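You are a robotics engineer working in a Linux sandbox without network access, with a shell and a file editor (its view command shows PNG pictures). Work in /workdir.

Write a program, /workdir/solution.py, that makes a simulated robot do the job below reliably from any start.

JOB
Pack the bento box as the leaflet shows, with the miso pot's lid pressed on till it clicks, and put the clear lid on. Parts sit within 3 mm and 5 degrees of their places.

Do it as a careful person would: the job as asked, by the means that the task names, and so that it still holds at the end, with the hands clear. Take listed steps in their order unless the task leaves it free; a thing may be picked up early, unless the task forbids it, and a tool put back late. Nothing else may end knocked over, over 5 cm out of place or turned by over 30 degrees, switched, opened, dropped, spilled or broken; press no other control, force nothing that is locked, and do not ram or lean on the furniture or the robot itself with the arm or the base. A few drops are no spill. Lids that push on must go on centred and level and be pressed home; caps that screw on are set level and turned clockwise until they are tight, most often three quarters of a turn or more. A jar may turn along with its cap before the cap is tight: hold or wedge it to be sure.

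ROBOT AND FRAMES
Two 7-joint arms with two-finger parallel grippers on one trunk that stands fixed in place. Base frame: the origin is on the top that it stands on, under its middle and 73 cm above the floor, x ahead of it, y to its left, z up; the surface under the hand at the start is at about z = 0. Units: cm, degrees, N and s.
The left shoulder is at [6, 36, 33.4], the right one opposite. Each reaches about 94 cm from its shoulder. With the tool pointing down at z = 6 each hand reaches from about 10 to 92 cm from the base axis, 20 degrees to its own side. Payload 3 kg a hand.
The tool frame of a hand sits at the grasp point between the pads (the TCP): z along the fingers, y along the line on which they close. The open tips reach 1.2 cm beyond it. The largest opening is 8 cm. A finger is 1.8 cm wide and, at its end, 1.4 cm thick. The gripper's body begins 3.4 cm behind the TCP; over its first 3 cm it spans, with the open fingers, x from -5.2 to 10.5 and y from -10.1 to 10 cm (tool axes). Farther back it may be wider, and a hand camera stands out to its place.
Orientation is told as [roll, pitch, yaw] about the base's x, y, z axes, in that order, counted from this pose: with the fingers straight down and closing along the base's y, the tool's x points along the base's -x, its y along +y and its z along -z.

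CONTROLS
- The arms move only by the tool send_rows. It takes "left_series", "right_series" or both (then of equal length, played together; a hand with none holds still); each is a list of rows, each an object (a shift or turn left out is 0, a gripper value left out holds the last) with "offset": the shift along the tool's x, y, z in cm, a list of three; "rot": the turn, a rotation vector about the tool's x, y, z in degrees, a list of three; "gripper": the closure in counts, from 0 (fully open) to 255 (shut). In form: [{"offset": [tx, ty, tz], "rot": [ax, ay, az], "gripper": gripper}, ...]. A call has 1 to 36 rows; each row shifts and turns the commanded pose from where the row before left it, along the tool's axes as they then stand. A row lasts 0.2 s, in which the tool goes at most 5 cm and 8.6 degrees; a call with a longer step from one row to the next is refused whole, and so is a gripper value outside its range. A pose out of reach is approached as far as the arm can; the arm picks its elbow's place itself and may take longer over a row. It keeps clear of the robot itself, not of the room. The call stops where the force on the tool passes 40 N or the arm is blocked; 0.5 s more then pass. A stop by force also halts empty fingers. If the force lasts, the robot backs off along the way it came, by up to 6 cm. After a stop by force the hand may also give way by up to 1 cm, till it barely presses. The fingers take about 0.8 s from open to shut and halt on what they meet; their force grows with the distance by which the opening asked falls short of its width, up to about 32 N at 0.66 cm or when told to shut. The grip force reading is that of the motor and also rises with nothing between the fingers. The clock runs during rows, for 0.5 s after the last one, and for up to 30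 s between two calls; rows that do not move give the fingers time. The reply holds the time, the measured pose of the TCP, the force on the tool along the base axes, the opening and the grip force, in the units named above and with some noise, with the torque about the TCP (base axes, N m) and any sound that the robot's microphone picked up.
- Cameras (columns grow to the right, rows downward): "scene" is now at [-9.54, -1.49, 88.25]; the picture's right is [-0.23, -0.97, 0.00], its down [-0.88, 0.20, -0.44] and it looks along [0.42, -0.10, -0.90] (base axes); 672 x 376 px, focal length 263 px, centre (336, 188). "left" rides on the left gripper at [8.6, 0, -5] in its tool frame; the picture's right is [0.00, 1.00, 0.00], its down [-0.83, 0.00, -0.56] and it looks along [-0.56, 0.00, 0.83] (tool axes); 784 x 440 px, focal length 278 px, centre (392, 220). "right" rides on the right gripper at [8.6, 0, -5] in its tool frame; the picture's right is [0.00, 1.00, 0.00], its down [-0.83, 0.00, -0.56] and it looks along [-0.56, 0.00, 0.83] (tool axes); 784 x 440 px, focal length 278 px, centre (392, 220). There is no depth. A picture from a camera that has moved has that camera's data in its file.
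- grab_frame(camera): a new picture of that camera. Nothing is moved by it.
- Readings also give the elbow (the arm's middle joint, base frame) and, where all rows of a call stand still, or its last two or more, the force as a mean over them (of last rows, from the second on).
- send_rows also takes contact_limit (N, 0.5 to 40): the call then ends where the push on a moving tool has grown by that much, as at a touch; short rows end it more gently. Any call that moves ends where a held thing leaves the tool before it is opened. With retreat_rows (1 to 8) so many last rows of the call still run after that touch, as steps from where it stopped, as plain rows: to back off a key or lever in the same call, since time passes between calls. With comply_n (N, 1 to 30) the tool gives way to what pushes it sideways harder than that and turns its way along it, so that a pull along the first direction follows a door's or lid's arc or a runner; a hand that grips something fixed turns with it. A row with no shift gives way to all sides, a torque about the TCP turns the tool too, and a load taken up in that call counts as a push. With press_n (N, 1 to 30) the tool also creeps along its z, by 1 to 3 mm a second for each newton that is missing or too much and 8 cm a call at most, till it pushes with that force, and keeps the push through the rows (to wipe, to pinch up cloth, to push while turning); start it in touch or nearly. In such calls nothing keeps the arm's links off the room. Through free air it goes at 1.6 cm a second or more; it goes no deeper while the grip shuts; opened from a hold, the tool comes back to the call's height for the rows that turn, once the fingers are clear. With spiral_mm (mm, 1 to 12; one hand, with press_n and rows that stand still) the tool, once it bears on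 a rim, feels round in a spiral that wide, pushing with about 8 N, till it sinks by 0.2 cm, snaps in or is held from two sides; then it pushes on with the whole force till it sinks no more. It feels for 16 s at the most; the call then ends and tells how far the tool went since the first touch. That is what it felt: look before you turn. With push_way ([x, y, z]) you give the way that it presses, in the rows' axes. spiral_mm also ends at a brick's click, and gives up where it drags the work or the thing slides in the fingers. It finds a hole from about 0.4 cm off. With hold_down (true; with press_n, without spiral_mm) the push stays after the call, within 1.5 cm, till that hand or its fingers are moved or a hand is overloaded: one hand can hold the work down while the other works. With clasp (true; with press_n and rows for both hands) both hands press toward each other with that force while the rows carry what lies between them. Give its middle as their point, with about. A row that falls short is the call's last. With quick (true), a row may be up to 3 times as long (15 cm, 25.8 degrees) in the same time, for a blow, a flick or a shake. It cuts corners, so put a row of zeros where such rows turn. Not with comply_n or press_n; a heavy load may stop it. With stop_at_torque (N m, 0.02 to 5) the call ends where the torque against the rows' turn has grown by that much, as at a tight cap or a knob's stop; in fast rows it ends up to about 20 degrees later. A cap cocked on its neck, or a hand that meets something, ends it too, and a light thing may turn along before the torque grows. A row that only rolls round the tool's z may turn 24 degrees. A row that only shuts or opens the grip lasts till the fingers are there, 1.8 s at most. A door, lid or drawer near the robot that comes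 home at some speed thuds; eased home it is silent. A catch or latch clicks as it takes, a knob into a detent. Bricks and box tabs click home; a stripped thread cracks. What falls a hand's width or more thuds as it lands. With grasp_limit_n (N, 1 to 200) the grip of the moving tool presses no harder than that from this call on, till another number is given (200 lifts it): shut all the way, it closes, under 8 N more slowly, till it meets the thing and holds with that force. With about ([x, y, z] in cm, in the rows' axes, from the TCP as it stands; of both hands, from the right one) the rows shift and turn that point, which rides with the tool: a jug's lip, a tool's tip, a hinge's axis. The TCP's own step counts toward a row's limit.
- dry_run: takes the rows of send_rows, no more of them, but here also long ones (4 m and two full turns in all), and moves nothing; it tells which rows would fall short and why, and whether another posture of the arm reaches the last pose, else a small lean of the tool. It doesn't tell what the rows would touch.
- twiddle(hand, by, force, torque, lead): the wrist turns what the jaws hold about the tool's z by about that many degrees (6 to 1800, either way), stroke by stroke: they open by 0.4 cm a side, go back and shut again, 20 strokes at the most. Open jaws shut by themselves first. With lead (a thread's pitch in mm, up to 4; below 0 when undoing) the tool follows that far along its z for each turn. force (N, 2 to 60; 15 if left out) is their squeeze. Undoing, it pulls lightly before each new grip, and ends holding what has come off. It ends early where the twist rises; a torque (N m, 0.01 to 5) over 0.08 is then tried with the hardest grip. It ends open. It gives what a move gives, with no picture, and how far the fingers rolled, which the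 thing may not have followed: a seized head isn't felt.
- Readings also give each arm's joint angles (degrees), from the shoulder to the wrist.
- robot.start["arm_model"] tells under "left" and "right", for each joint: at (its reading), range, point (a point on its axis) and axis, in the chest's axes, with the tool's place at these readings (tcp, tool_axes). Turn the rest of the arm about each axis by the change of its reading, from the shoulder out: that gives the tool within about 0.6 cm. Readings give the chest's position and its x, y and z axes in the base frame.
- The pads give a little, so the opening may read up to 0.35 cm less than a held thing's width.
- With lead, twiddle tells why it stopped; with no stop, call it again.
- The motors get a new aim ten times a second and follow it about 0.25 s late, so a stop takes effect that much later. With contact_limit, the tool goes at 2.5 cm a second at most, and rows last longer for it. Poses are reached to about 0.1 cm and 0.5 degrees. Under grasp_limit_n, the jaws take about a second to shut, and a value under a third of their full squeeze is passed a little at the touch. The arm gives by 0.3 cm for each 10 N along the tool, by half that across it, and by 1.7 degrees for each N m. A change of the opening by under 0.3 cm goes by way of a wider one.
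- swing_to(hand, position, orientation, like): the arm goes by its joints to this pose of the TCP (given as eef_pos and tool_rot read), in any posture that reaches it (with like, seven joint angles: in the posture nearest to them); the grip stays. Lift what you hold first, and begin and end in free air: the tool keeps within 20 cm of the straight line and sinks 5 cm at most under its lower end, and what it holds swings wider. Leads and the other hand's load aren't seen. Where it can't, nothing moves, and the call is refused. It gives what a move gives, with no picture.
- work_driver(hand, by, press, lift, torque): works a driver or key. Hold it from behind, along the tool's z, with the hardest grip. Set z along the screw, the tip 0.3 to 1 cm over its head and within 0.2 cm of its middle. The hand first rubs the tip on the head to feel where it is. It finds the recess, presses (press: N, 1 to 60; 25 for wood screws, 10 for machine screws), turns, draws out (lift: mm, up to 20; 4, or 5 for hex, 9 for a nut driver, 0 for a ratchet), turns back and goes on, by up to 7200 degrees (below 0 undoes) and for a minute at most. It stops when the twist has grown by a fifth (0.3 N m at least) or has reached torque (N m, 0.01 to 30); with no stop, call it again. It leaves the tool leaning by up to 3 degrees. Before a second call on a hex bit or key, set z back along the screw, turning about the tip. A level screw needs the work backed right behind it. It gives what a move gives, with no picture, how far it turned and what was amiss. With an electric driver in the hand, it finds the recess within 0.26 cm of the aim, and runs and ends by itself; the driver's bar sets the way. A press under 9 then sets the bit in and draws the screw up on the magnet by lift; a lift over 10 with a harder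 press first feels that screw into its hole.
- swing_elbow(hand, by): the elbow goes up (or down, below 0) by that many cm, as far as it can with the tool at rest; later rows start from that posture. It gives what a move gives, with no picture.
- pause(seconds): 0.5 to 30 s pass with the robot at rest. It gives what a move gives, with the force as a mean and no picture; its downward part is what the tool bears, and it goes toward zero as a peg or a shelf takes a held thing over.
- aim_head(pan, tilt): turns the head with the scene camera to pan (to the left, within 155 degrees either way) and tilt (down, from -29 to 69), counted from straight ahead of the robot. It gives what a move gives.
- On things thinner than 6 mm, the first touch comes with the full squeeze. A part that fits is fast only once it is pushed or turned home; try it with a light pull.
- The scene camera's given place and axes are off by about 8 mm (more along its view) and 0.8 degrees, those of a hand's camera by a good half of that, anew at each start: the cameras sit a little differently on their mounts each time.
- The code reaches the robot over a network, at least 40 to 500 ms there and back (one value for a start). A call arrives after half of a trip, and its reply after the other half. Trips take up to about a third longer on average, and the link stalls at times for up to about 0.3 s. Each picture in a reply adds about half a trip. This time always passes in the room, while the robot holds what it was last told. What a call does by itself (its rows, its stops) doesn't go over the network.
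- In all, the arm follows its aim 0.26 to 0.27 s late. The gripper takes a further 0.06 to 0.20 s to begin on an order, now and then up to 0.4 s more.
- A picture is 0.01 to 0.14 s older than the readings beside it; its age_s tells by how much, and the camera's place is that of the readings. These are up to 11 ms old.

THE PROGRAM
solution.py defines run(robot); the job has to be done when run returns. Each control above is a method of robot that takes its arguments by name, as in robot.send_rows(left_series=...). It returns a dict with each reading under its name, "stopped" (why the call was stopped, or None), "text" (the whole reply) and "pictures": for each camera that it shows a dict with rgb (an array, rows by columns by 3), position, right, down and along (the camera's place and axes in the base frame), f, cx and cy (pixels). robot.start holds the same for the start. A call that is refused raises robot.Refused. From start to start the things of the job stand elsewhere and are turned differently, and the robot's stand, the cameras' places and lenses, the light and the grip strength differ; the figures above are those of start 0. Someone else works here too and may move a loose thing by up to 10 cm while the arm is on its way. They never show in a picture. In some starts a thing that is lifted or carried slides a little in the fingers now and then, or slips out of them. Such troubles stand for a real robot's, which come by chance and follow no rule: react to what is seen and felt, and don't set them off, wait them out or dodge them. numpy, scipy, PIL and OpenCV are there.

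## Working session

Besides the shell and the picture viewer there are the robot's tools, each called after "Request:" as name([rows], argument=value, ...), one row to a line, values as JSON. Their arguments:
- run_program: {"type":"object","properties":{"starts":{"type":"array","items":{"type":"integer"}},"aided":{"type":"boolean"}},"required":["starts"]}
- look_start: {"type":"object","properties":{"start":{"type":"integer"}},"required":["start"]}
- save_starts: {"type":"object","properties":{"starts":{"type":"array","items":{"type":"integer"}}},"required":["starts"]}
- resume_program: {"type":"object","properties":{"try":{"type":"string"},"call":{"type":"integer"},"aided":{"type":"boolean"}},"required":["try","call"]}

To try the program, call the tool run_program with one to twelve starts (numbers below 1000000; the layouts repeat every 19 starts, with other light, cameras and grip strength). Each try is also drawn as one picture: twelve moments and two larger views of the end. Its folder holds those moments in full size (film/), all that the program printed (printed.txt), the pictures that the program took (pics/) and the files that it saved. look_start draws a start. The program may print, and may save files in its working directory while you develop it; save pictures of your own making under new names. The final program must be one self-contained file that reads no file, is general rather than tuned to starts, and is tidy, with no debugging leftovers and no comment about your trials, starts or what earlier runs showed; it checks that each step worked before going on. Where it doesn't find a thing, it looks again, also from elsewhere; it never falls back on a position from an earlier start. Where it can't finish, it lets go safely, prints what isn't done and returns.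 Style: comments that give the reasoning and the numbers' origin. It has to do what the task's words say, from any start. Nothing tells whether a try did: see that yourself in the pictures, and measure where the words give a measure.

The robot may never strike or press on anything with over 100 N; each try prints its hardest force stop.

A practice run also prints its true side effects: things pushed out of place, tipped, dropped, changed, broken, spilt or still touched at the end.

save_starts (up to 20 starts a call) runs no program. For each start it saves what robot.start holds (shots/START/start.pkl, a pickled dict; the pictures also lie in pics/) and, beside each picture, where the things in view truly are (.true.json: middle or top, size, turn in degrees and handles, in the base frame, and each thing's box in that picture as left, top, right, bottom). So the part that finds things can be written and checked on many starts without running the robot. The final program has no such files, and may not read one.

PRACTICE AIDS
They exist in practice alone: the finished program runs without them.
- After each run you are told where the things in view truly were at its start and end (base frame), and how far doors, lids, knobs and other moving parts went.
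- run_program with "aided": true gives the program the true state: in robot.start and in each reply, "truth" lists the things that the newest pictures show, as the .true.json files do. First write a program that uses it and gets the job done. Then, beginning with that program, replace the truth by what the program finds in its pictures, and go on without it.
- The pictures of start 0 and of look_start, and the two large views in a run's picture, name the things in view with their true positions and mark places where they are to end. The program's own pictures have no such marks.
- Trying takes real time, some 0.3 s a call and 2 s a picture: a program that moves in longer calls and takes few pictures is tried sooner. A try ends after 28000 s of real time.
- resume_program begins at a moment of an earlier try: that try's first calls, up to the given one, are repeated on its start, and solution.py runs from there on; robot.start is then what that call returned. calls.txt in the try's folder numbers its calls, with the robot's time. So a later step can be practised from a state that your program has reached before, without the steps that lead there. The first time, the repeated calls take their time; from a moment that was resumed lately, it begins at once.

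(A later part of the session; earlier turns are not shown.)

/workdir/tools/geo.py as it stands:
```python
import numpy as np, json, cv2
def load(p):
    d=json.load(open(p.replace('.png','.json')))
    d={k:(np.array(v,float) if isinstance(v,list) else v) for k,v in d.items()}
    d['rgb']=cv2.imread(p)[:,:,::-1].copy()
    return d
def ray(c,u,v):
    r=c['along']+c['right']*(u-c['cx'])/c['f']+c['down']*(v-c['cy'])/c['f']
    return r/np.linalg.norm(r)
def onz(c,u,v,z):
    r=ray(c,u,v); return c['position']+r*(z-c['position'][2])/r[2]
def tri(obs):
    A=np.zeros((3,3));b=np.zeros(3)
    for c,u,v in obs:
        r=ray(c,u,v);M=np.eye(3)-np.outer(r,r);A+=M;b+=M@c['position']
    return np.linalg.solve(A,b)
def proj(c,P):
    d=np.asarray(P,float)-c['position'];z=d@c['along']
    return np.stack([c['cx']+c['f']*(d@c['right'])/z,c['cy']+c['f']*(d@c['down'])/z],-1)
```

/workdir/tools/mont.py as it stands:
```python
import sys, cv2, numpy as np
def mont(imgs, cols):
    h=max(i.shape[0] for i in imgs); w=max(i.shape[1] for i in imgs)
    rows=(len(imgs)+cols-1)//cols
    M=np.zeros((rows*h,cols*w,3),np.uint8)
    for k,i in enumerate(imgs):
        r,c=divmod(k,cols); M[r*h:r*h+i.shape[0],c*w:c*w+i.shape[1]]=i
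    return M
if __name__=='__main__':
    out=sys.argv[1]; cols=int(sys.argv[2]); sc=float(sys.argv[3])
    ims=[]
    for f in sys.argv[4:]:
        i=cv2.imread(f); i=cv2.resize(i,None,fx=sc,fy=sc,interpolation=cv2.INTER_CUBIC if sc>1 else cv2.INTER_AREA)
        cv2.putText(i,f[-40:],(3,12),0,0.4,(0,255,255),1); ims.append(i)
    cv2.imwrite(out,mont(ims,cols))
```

View /workdir/view/a.png

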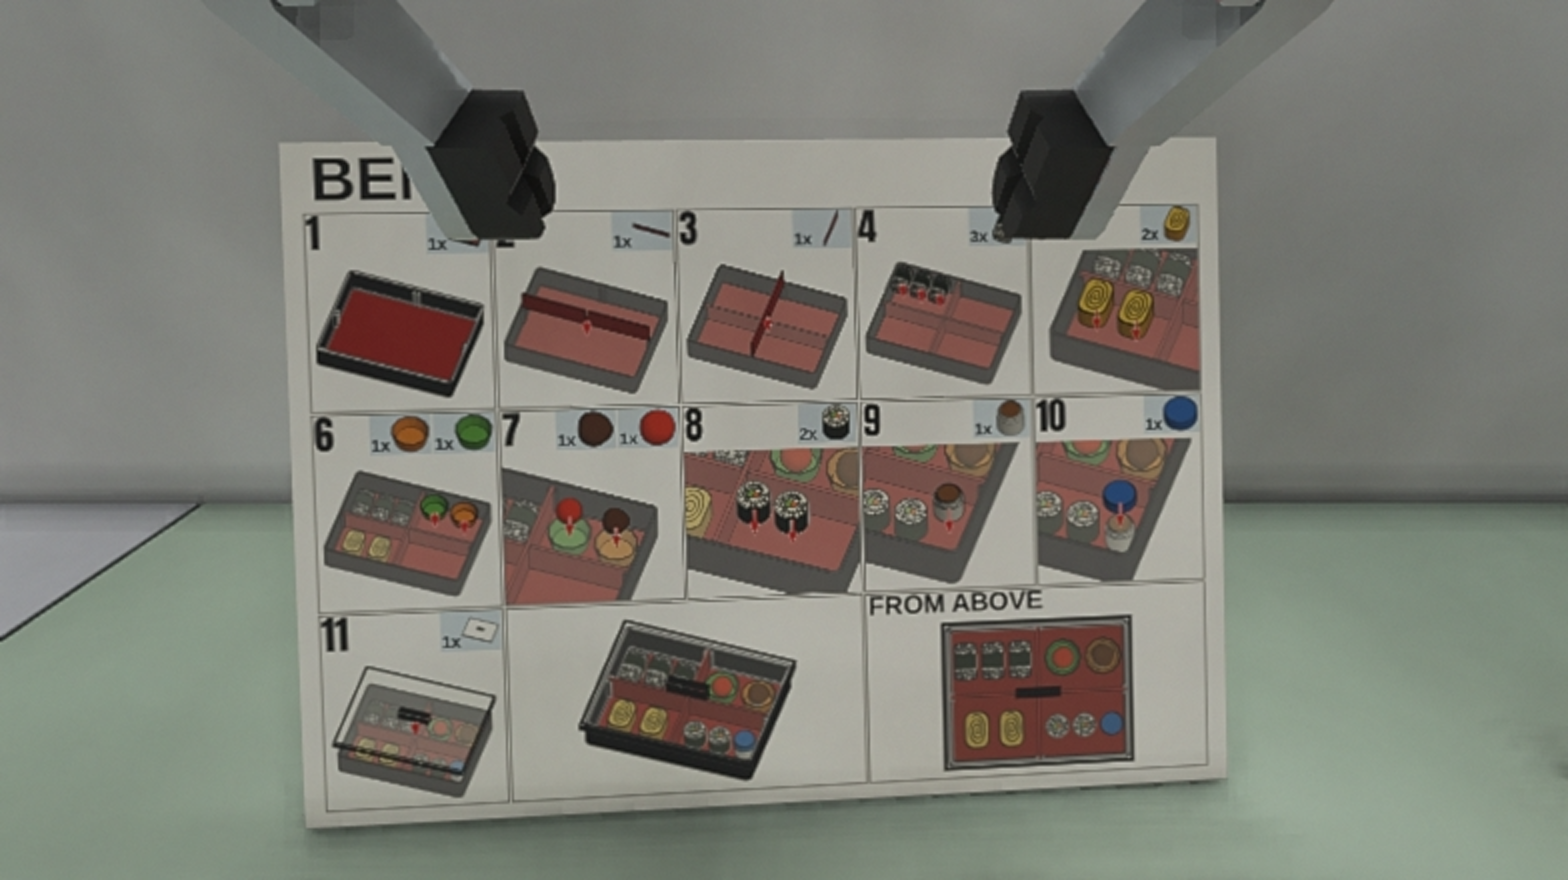

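View /workdir/view/b.png

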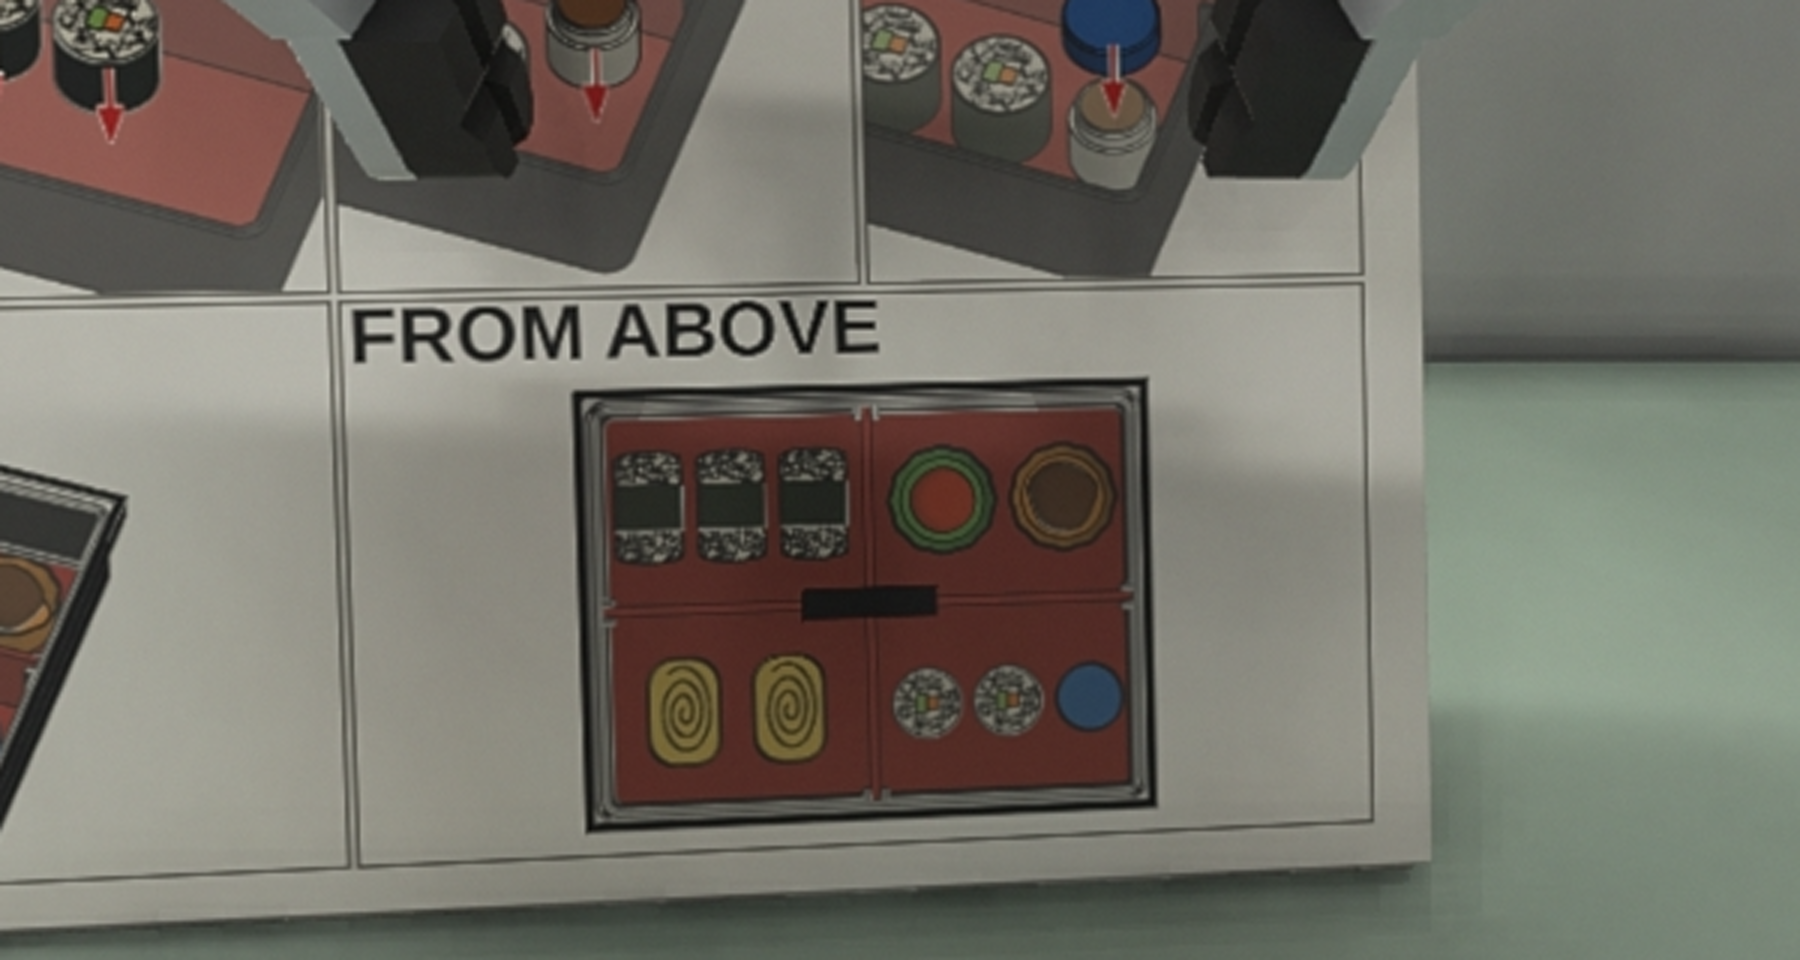

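```bash
cd /workdir; python3 - <<'E'
import sys; sys.path.insert(0,'tools')
from geo import *
from mont import mont
P='runs/005_start0/pics/%03d_right.png'
g=lambda k:cv2.rotate(cv2.imread(P%k),cv2.ROTATE_180)
cv2.imwrite('view/a.png',mont([g(k) for k in [46,49,53,56,60,63]],2))
cv2.imwrite('view/b.png',mont([g(k) for k in [67,70,74,77,86,89,93,96]],2))
E
```

```text
(no output)
```

View /workdir/view/a.png

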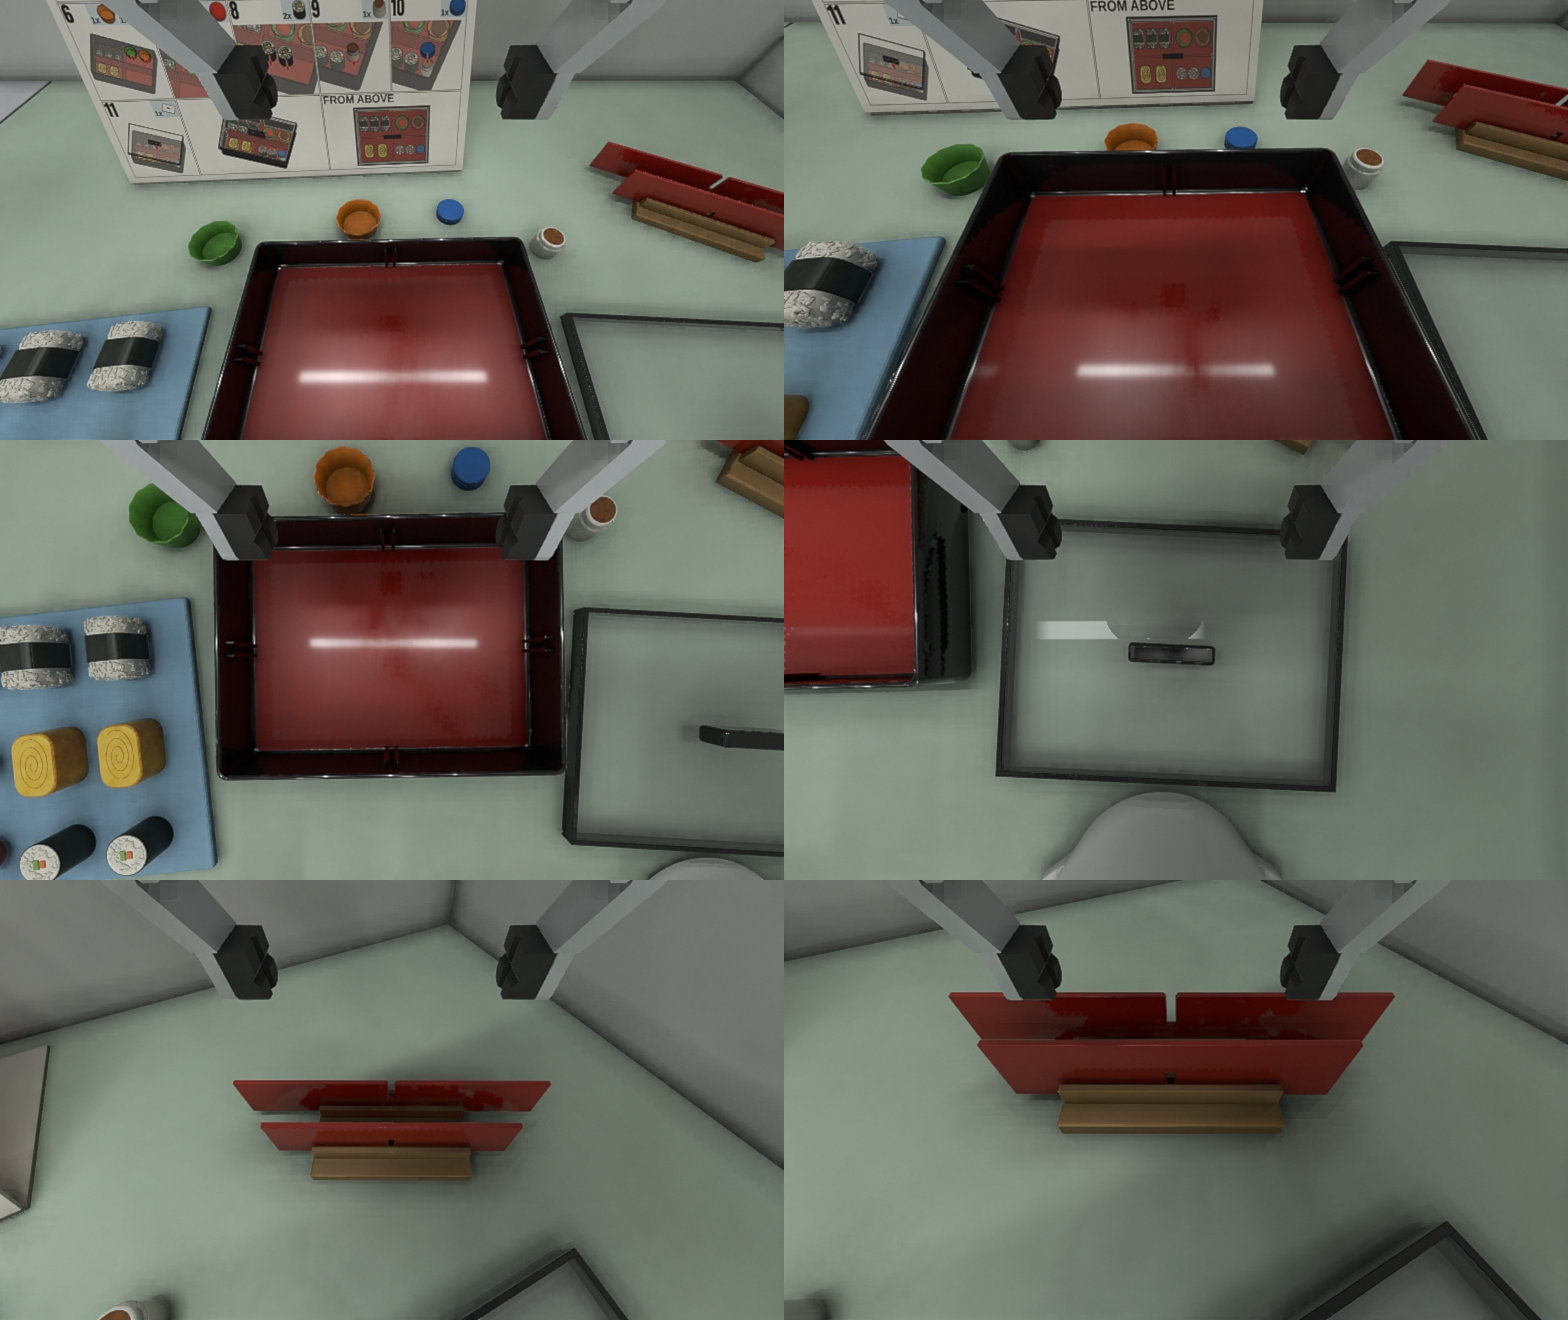

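View /workdir/view/b.png

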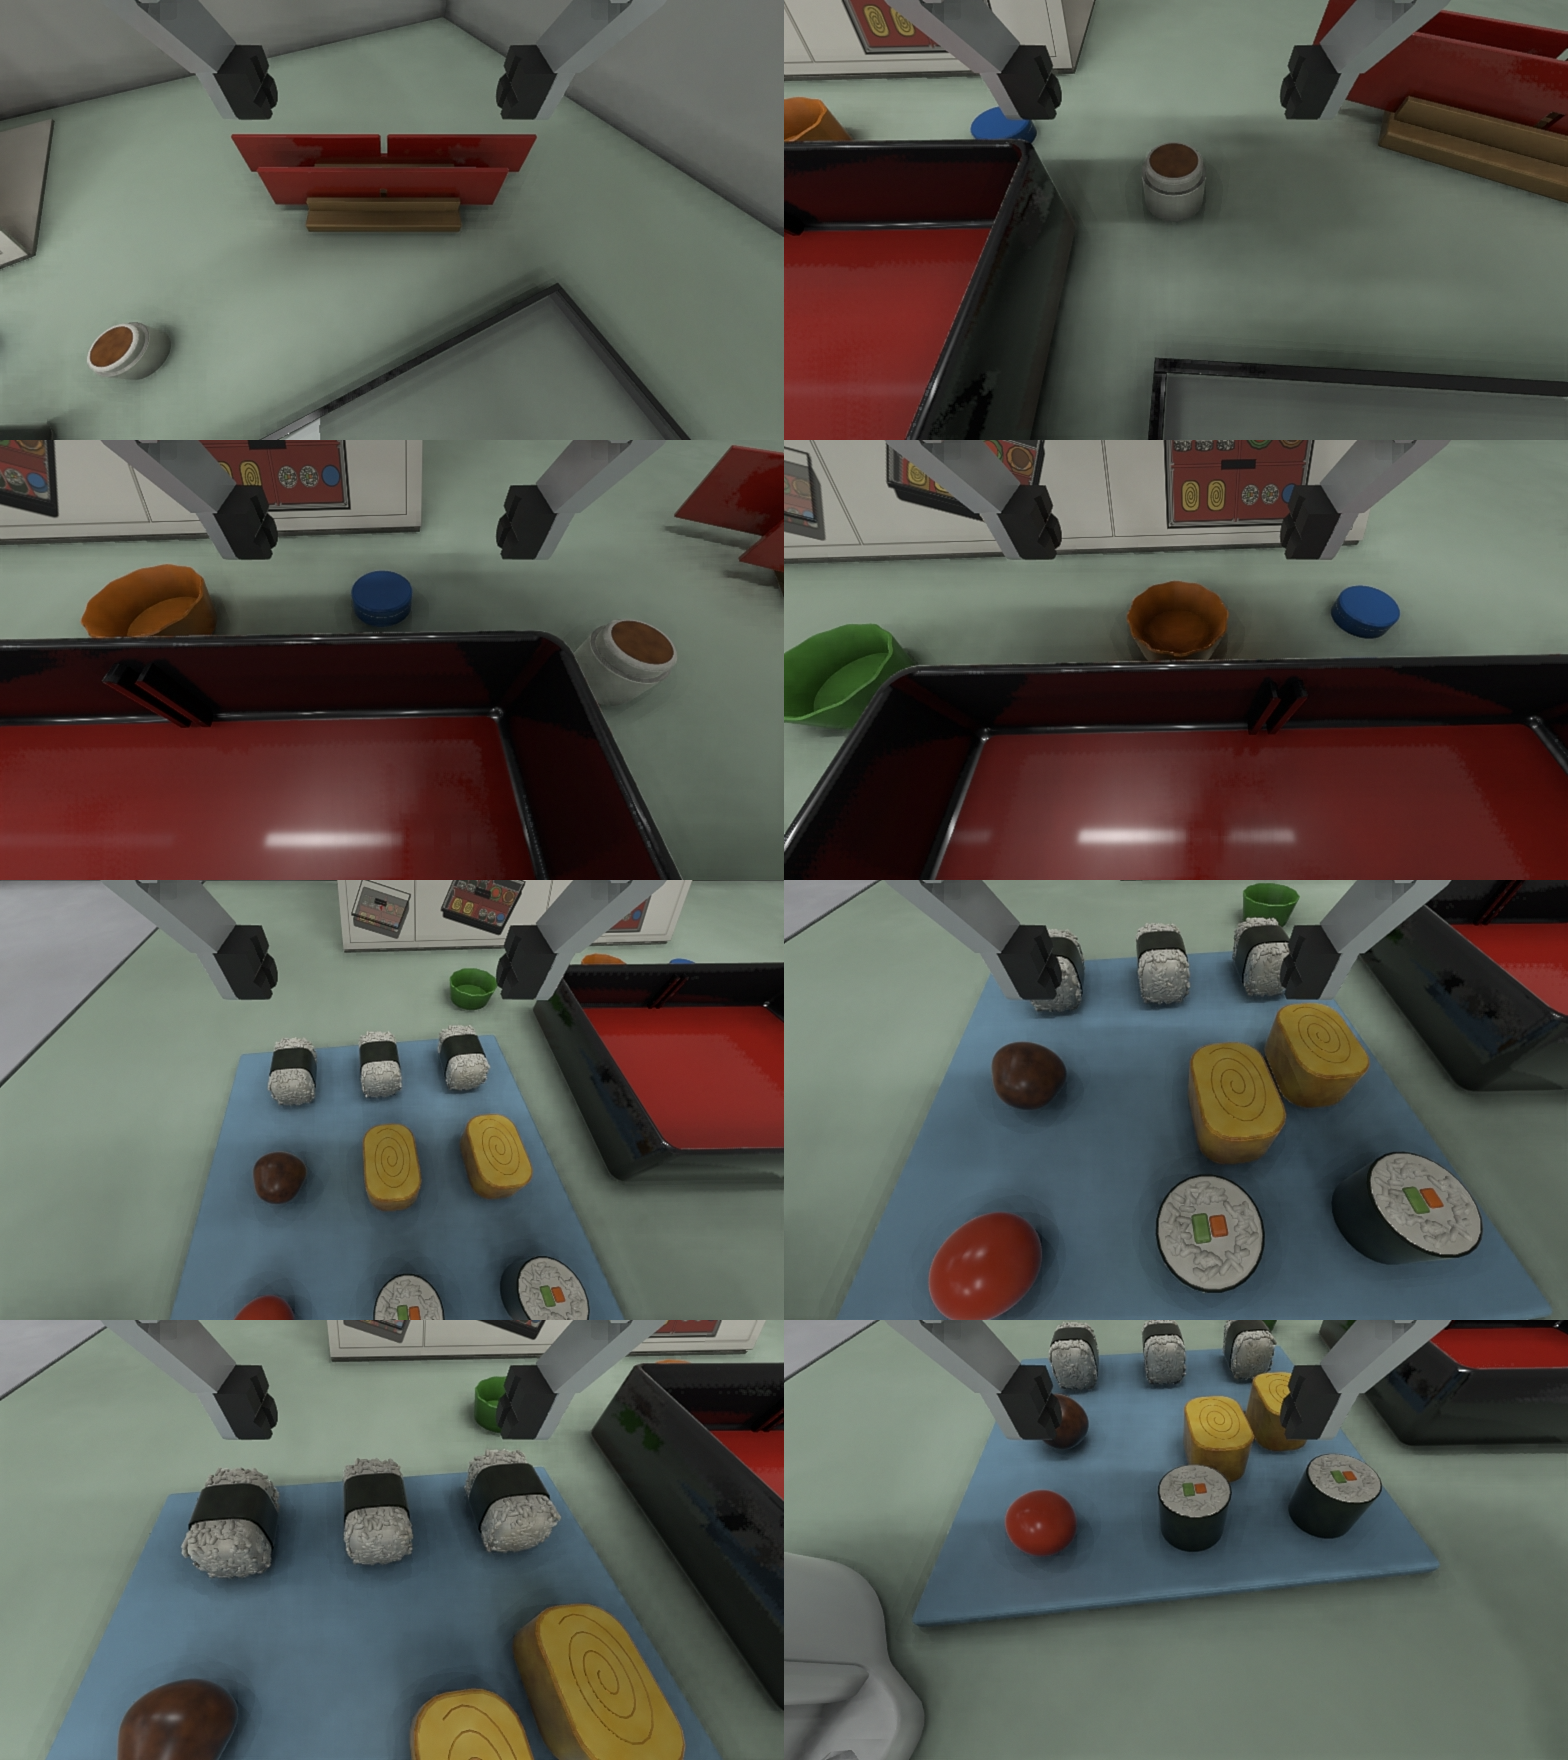

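```bash
cd /workdir; python3 - <<'E'
import sys; sys.path.insert(0,'tools')
from geo import *
from mont import mont
import pickle
t=pickle.load(open('runs/005_start0/truth.pkl','rb'))
for x in t:
    if x['name'] in('pot lid','prep board','divider stand','leaflet','bento lid','bento box'): print(x)
P='runs/005_start0/pics/%03d_right.png'
def g(k): return cv2.rotate(cv2.imread(P%k),cv2.ROTATE_180)
# rectify by the lid's outer corners
from scipy.ndimage import map_coordinates
def fitquad(im,q):
    G=im.astype(float).mean(2);q=np.array(q,float)
    for it in range(3):
        lines=[];c=q.mean(0)
        for i in range(4):
            a,b=q[i],q[(i+1)%4];d=(b-a)/np.linalg.norm(b-a);n=np.array([d[1],-d[0]])
            if n@(a-c)<0:n=-n
            pts=[]
            for t in np.linspace(.06,.94,60):
                p=a+(b-a)*t;s=np.arange(-2,3.01,.1);S=p+s[:,None]*n
                v=map_coordinates(G,[S[:,1],S[:,0]],order=1)
                m=(v.min()+v[-1])/2;k=np.where(v<m)[0][-1]
                if k<len(s)-1:pts.append(p+n*(s[k]+.1*(m-v[k])/(v[k+1]-v[k])))
            pts=np.array(pts);m=pts.mean(0);u=np.linalg.svd(pts-m)[2][1];lines.append((u,u@m))
        q=np.array([np.linalg.solve([lines[i-1][0],lines[i][0]],[lines[i-1][1],lines[i][1]]) for i in range(4)])
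    return q
im=g(14);q=fitquad(im,np.array([[573,392],[1149,378],[1158,806],[587,833]])/3+[100,60]-1/3);print(q)
S=50;W,H=25.4,19.4
dst=np.array([[-W/2,-H/2],[W/2,-H/2],[W/2,H/2],[-W/2,H/2]])*S+[700,550]
Hm=cv2.getPerspectiveTransform(q.astype('f4'),dst.astype('f4'))
out=cv2.warpPerspective(im,Hm,(1400,1100),flags=cv2.INTER_LANCZOS4)
cv2.imwrite('view/plan.png',out)
o=np.clip(out*1.6,0,255).astype('u1')
for x in range(-13,14): cv2.line(o,(700+x*S,0),(700+x*S,25),(255,0,0),1);cv2.putText(o,str(x),(690+x*S,42),0,.5,(255,0,0),1)
for y in range(-10,11): cv2.line(o,(0,550+y*S),(20,550+y*S),(255,0,0),1);cv2.putText(o,str(-y),(22,555+y*S),0,.5,(255,0,0),1)
cv2.imwrite('view/a.png',o)
ims=[]
for s in range(19):
    i=cv2.rotate(cv2.imread(f'shots/{s}/pics/000_right.png'),cv2.ROTATE_180); ims.append(i[60:440,0:460])
cv2.imwrite('view/b.png',cv2.resize(mont(ims,5),None,fx=.85,fy=.85,interpolation=cv2.INTER_AREA))
E
```

```text
{'name': 'bento box', 'centre': [30.8, -8.9, 2.4], 'size': [24.4, 18.4, 4.8], 'yaw': -89.0, 'tilt': 0, 'foot_top_z': [0.0, 4.8]}
{'name': 'bento lid', 'centre': [23.9, -36.9, 1.7], 'size': [25.4, 19.4, 3.3], 'yaw': -93.0, 'tilt': 0, 'foot_top_z': [0.0, 3.3]}
{'name': 'pot lid', 'centre': [46.0, -15.7, 0.6], 'size': [3.1, 3.1, 1.1], 'yaw': 103.0, 'tilt': 0, 'foot_top_z': [0.0, 1.1]}
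{'name': 'prep board', 'centre': [22.4, 18.4, 0.4], 'size': [23.0, 23.0, 0.8], 'yaw': -84.0, 'tilt': 0, 'foot_top_z': [0.0, 0.8]}
[[290.23444901 189.73233274]
 [481.96945757 185.39273273]
 [485.23239141 328.643961  ]
 [294.85051987 337.05445352]]
```

View /workdir/view/a.png

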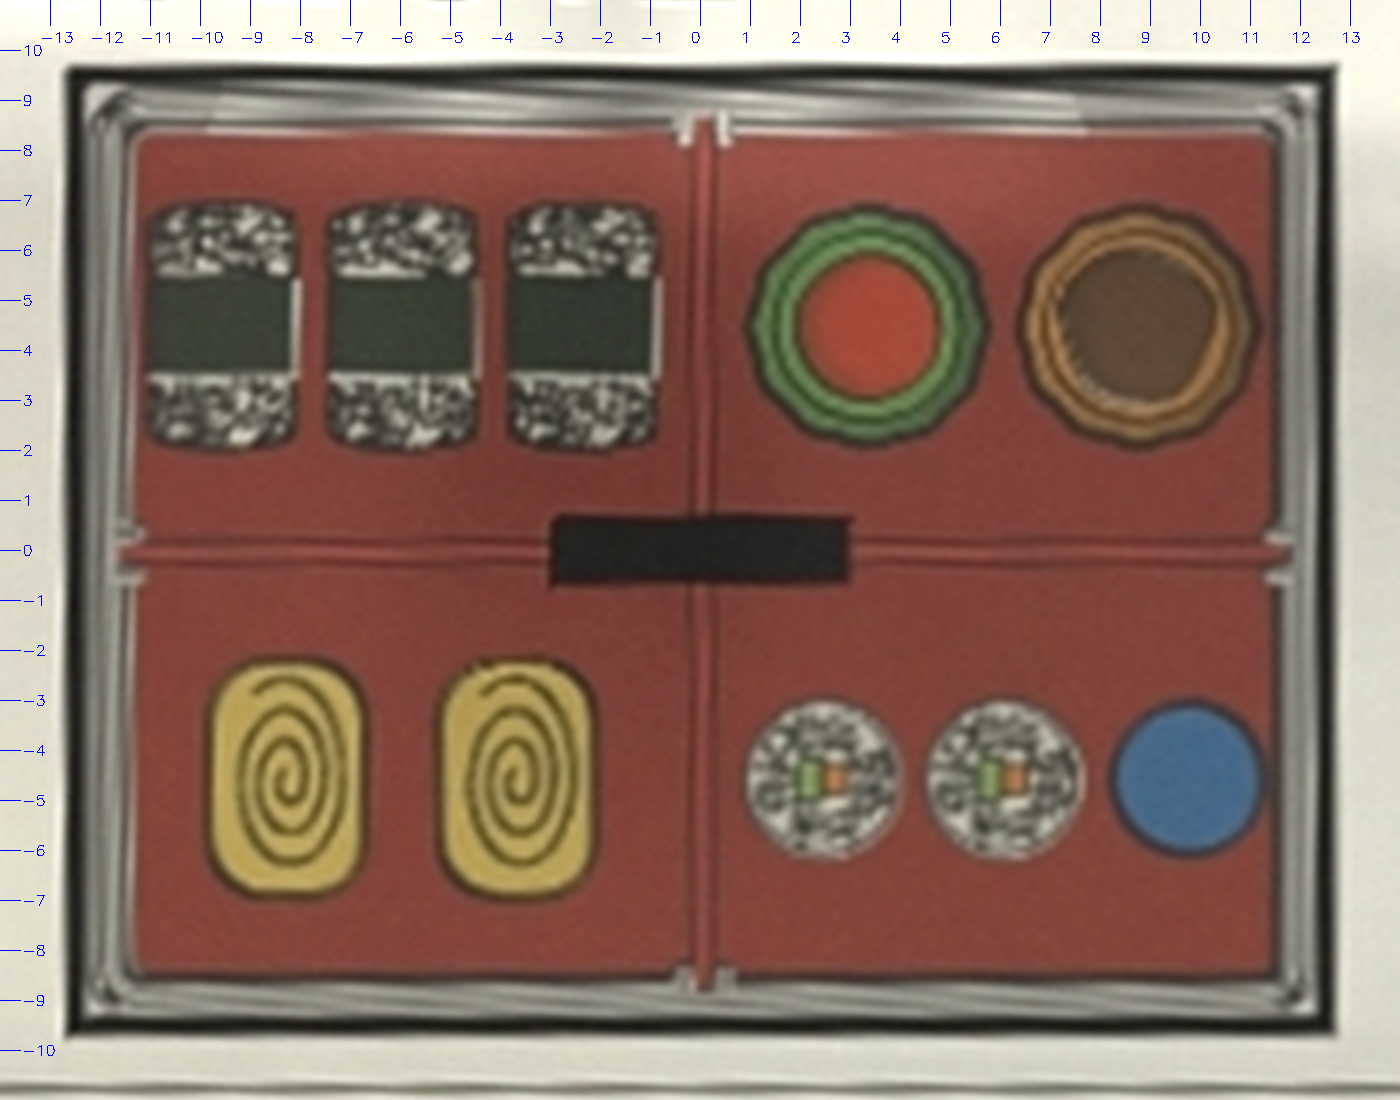

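View /workdir/view/b.png

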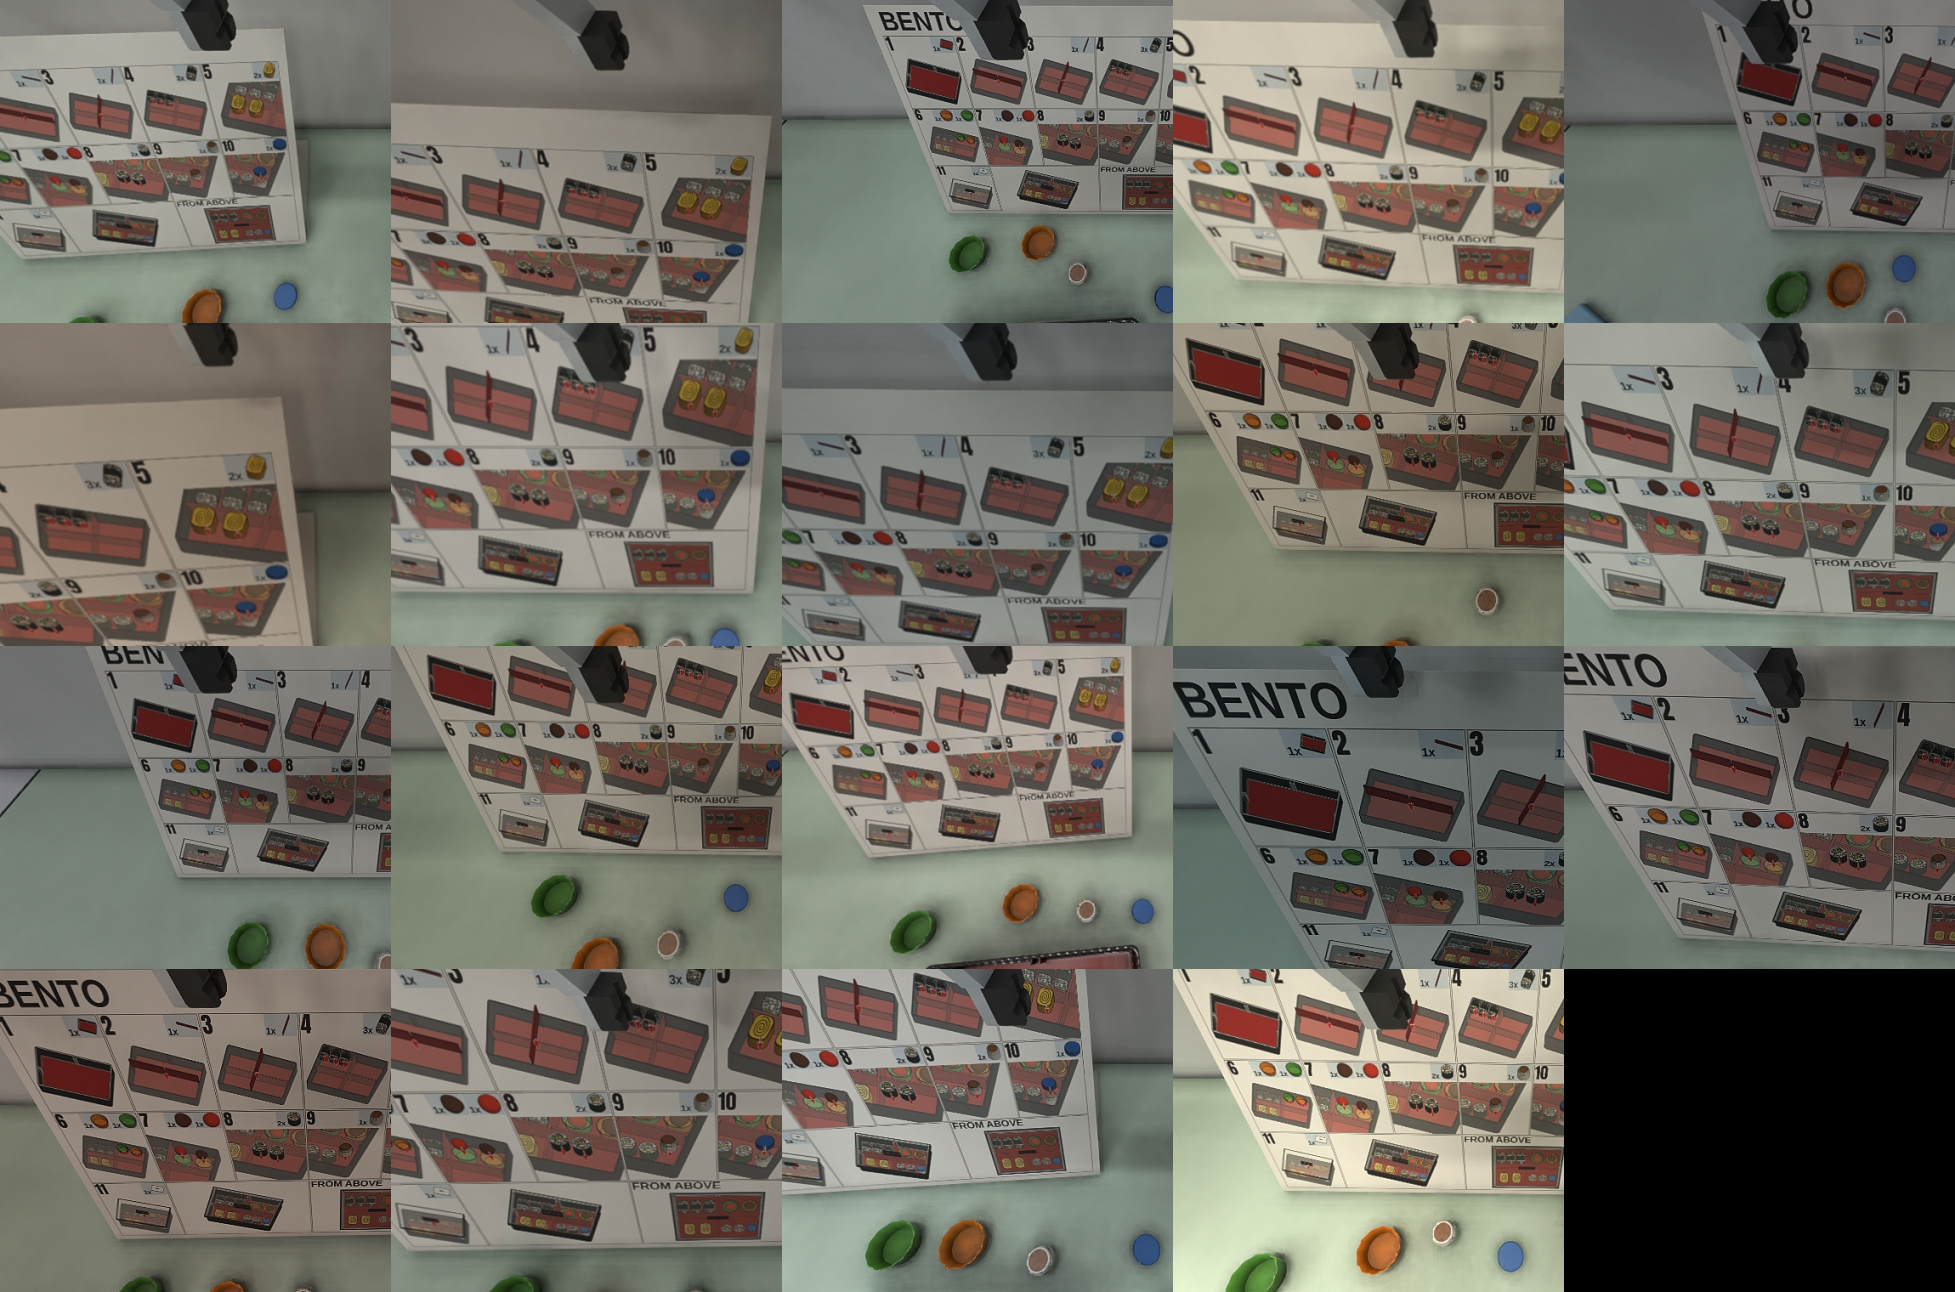

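```bash
cd /workdir; cat > tools/ba.py <<'E'
import sys; sys.path.insert(0,'/workdir/tools')
from geo import *
import glob, itertools
from scipy.optimize import least_squares
from scipy.spatial.transform import Rotation as Rot
def feats(c):
    g=cv2.cvtColor(c['rgb'],cv2.COLOR_RGB2GRAY);m=np.full(g.shape,255,np.uint8)
    cv2.fillPoly(m,[np.array([[100,440],[215,305],[300,305],[300,400],[220,440]]),np.array([[684,440],[570,305],[490,305],[490,400],[560,440]])],0)
    k,d=cv2.SIFT_create(contrastThreshold=0.02,enable_precise_upscale=True).detectAndCompute(g,m)
    return np.array([p.pt for p in k]),d
def Rc(c):
    M=np.stack([c['right'],c['down'],c['along']],1);u,s,vt=np.linalg.svd(M);return u@vt
def rays(c,uv,x):
    q=(uv-[c['cx']+x[8],c['cy']+x[9]])/(c['f']*(1+x[6]));r2=(q**2).sum(1,keepdims=True);q=q*(1+x[7]*r2+x[10]*r2**2)
    R=c['R']@Rot.from_rotvec(np.radians(x[3:6])).as_matrix()
    d=np.c_[q,np.ones(len(q))]@R.T
    return c['position']+c['R']@x[:3],d/np.linalg.norm(d,axis=1,keepdims=True)
def res(pairs,x):
    out=[]
    for a,b,u,v in pairs:
        p,d=rays(a,u,x);q,e=rays(b,v,x);t=q-p;t/=np.linalg.norm(t)
        n1=np.cross(t,d);n2=np.cross(t,e)
        out.append((n1*e).sum(1)/np.sqrt((n1**2).sum(1)+(n2**2).sum(1))*278)
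    return out
def solve(files,frees,verbose=True):
    C=[load(f) for f in files]
    for c in C:c['R']=Rc(c);c['k'],c['d']=feats(c)
    pairs=[];bf=cv2.BFMatcher()
    for a,b in itertools.combinations(C,2):
        if np.linalg.norm(a['position']-b['position'])<3:continue
        m=[p for p,q in bf.knnMatch(a['d'],b['d'],k=2) if p.distance<.7*q.distance]
        if len(m)<10:continue
        u=a['k'][[p.queryIdx for p in m]];v=b['k'][[p.trainIdx for p in m]]
        ok=abs(res([(a,b,u,v)],np.zeros(11))[0])<8
        if ok.sum()>8:pairs.append((a,b,u[ok],v[ok]))
    print(len(pairs),sum(len(p[2]) for p in pairs))
    for free in frees:
        def f(y):
            x=np.zeros(11);x[free]=y;return np.concatenate(res(pairs,x))
        s=least_squares(f,np.zeros(len(free)),loss='soft_l1',f_scale=1.0,x_scale='jac')
        s=least_squares(f,s.x,loss='cauchy',f_scale=.3,x_scale='jac')
        x=np.zeros(11);x[free]=s.x
        print(np.round(x,4),'med',np.median(abs(f(s.x))).round(3),'was',np.median(abs(f(s.x*0))).round(3))
    if verbose:print('pair means',np.round([np.median(r) for r in res(pairs,x)],2)[:60])
    return x
if __name__=='__main__':
    np.set_printoptions(suppress=True,linewidth=200)
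    solve(sys.argv[1:],[list(range(6)),list(range(7)),list(range(8)),list(range(10)),list(range(11))])
E
python3 tools/ba.py runs/005_start0/pics/*_right.png; cat runs/005_start0/pics/049_right.json; head -20 runs/005_start0/calls.txt | cut -c1-200
```

```text
127 10229
[ 1.5813 -0.3     0.081  -0.1859 -0.0255 -0.0266  0.      0.      0.      0.      0.    ] med 0.205 was 0.273
[ 1.6197 -0.3423  0.0459 -0.1817 -0.0248 -0.0266  0.0014  0.      0.      0.      0.    ] med 0.204 was 0.273
[ 1.6178 -0.343   0.0456 -0.1819 -0.0248 -0.0266  0.0014 -0.      0.      0.      0.    ] med 0.204 was 0.273
[ 1.2866 -0.4082  0.0838 -0.1178 -0.0691 -0.0257  0.0014 -0.     -0.6051 -0.7678  0.    ] med 0.195 was 0.273
[ 1.2864 -0.4079  0.0838 -0.1178 -0.069  -0.0257  0.0014 -0.     -0.6049 -0.7676 -0.    ] med 0.195 was 0.273
pair means [ 0.08  0.15 -0.02  0.2   0.15 -0.02 -0.09  0.11  0.23  0.03 -0.02  0.21  0.02 -0.04 -0.09 -0.02 -0.   -0.03 -0.06  0.15  0.01 -0.02  0.   -0.07 -0.18 -0.22  0.08 -0.06 -0.13 -0.2  -0.2   0.    0.4
  0.12  0.05 -0.12  0.01 -0.02 -0.3   0.07  0.08  0.15 -0.01 -0.13  0.02  0.06 -0.12  0.12 -0.08 -0.   -0.05 -0.32 -0.18 -0.13 -0.09 -0.23  0.27  0.27  0.05  0.01]
{"position": [24.47, -9.13, 18.92], "right": [0.0015, 1.0, -0.0016], "down": [0.8257, -0.0003, 0.5641], "along": [0.5641, -0.0022, -0.8257], "f": 278.5, "cx": 392.0, "cy": 220.0, "age_s": 0.031}1 2.0 s send_rows
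2 3.3 s pause
3 3.4 s grab_frame
4 7.2 s send_rows
5 8.4 s pause
6 8.5 s grab_frame
7 10.7 s send_rows
8 12.0 s pause
9 12.1 s grab_frame
10 13.9 s send_rows
11 15.2 s pause
12 15.4 s grab_frame
13 16.9 s send_rows
14 18.2 s pause
15 18.4 s grab_frame
16 19.7 s send_rows
17 21.0 s pause
18 21.1 s grab_frame
19 22.4 s send_rows
20 23.7 s pause
```

```bash
cd /workdir; cat > dev/base.py <<'E'
import numpy as np, time, pickle, json
from scipy.spatial.transform import Rotation as Rot
np.set_printoptions(suppress=True,precision=2,linewidth=200)
R0=np.diag([-1.,1,-1])
def rpy(r=0,p=0,y=0): return Rot.from_euler('xyz',[r,p,y],degrees=True).as_matrix()@R0
def cam(x,y,z,yaw=0,pitch=34):
    Q=rpy(0,pitch,yaw);return np.array([x,y,z])-Q@np.array([8.6,0,-5]),Q
class Arm:
    def __init__(s,robot,name):
        s.robot=robot;s.name=name;s.take(robot.start);s.sync()
    def sync(s): s.p=s.mp.copy();s.R=s.mR.copy()
    def take(s,r):
        s.last=r;s.mp=np.array(r[s.name+'_eef_pos'],float);s.mR=rpy(*r[s.name+'_tool_rot'])
    def rows(s,way,step=4.0,turn=8.0,grip=None):
        p,R=s.p,s.R;out=[]
        for q,Q in way:
            q=np.array(q,float);rv=Rot.from_matrix(R.T@Q).as_rotvec()
            n=max(1,int(np.ceil(max(np.linalg.norm(q-p)/step,np.degrees(np.linalg.norm(rv))/turn))))
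            for k in range(n):
                Rk=R@Rot.from_rotvec(rv*k/n).as_matrix()
                out.append({'offset':(Rk.T@(q-p)/n).tolist(),'rot':np.degrees(rv/n).tolist()})
            p,R=q,Q
        if grip is not None: out[0]['gripper']=grip
        s.p,s.R=p,R
        return out
    def say(s,tag=''):
        r=s.last;n=s.name
        print(tag,n[0],'cmd',s.p,'err',s.mp-s.p,np.degrees(Rot.from_matrix(s.mR@s.R.T).as_rotvec()),'F',r.get(n+'_mean force',r[n+'_wrist_force']),'T',r[n+'_torque'],'op',r[n+'_opening'],r[n+'_gripper_force'],r['stopped'] or '',[l for l in r['text'].split('\n') if not l.startswith(('left_','right_','chest','head','clock'))] or '')
    def go(s,way,step=4.0,grip=None,tag='',hold=0,**k):
        rows=s.rows(way,step,grip=grip)+[{}]*hold
        for i in range(0,len(rows),36):
            r=s.robot.send_rows(**{s.name+'_series':rows[i:i+36]},**k)
            s.take(r);s.say(tag)
            if r['stopped']: s.sync();break
        return r
    def grip(s,w,tag='grip',**k):
        r=s.robot.send_rows(**{s.name+'_series':[{'gripper':int(round(255*(1-w/8)))}]},**k);s.take(r);s.say(tag)
    def pause(s,t=.5):
        s.take(s.robot.pause(seconds=t));s.say('pause')
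    def fine(s,p,R,n=2):
        p=np.array(p,float)
        for i in range(n):
            e=p-s.mp;E=R@s.mR.T
            s.go([(s.p+e,E@s.R)],tag='fine');print('     left',s.mp-p,np.degrees(Rot.from_matrix(s.mR@R.T).as_rotvec()))
    def pic(s,c=None):
        g=s.robot.grab_frame(camera=c or s.name);s.truth=g.get('truth');print('PIC',g['taken']);return g
    def true(s,name):
        return [t for t in s.truth if t['name']==name]
E
cat dev/base.py - > solution.py <<'E'
def run(robot):
    A=Arm(robot,'right');L=Arm(robot,'left')
    A.go([((38,-10,35),R0),((36,-8,22),rpy(0,0,90))])
    L.go([((40,35,35),R0),cam(36,14,25,-90,-56)],hold=2) if False else None
    A.go([((36,-14,22),rpy(0,0,90))])
    L.go([((40,35,35),R0),cam(36,14,24,-90,-56)],hold=2);L.pic()
    A.go([((36,-14,22),rpy(0,0,0))],hold=2);L.pic()
    A.go([((36,-14,22),rpy(0,0,90))],hold=2)
    A.grip(5);A.pic();L.pic()
    A.go([((36,-5,25),rpy(0,0,90))],hold=2) if False else None
    A.grip(3);A.pic();A.grip(0);A.pic();L.pic();A.grip(8)
    L.go([((45,50,35),R0)])
    for a in [cam(30,-2,26,0,34),cam(28,0,24,60,20),cam(30,-4,22,90,34),cam(32,-6,28,135,10),cam(36,-6,24,180,20),cam(34,5,22,200,45),cam(30,-20,22,90,0),cam(20,-4,22,0,0),cam(26,10,20,-30,15),cam(26,12,26,40,-15),cam(28,6,18,90,0),cam(38,12,18,160,10)]:
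        A.go([(a[0],a[1])],hold=2);A.pic()
    A.go([((30,-9,12),rpy(0,0,90))])
    for p in [(30.8,-8.9,10),(30.8,-2,10),(33,-6,9)]:
        A.go([(p,rpy(0,0,90))],step=2);A.fine(p,rpy(0,0,90),3);A.pause()
    A.go([cam(30.8,-3,13,91,10)],hold=2);A.pic()
    A.go([cam(30.8,-1,13,91,15)],hold=2);A.pic()
    A.go([cam(34,-8.9,13,1,10)],hold=2);A.pic()
    A.go([cam(36,-8.9,13,1,15)],hold=2);A.pic()
    print(' '*1500)
E
```

```text
(no output)
```

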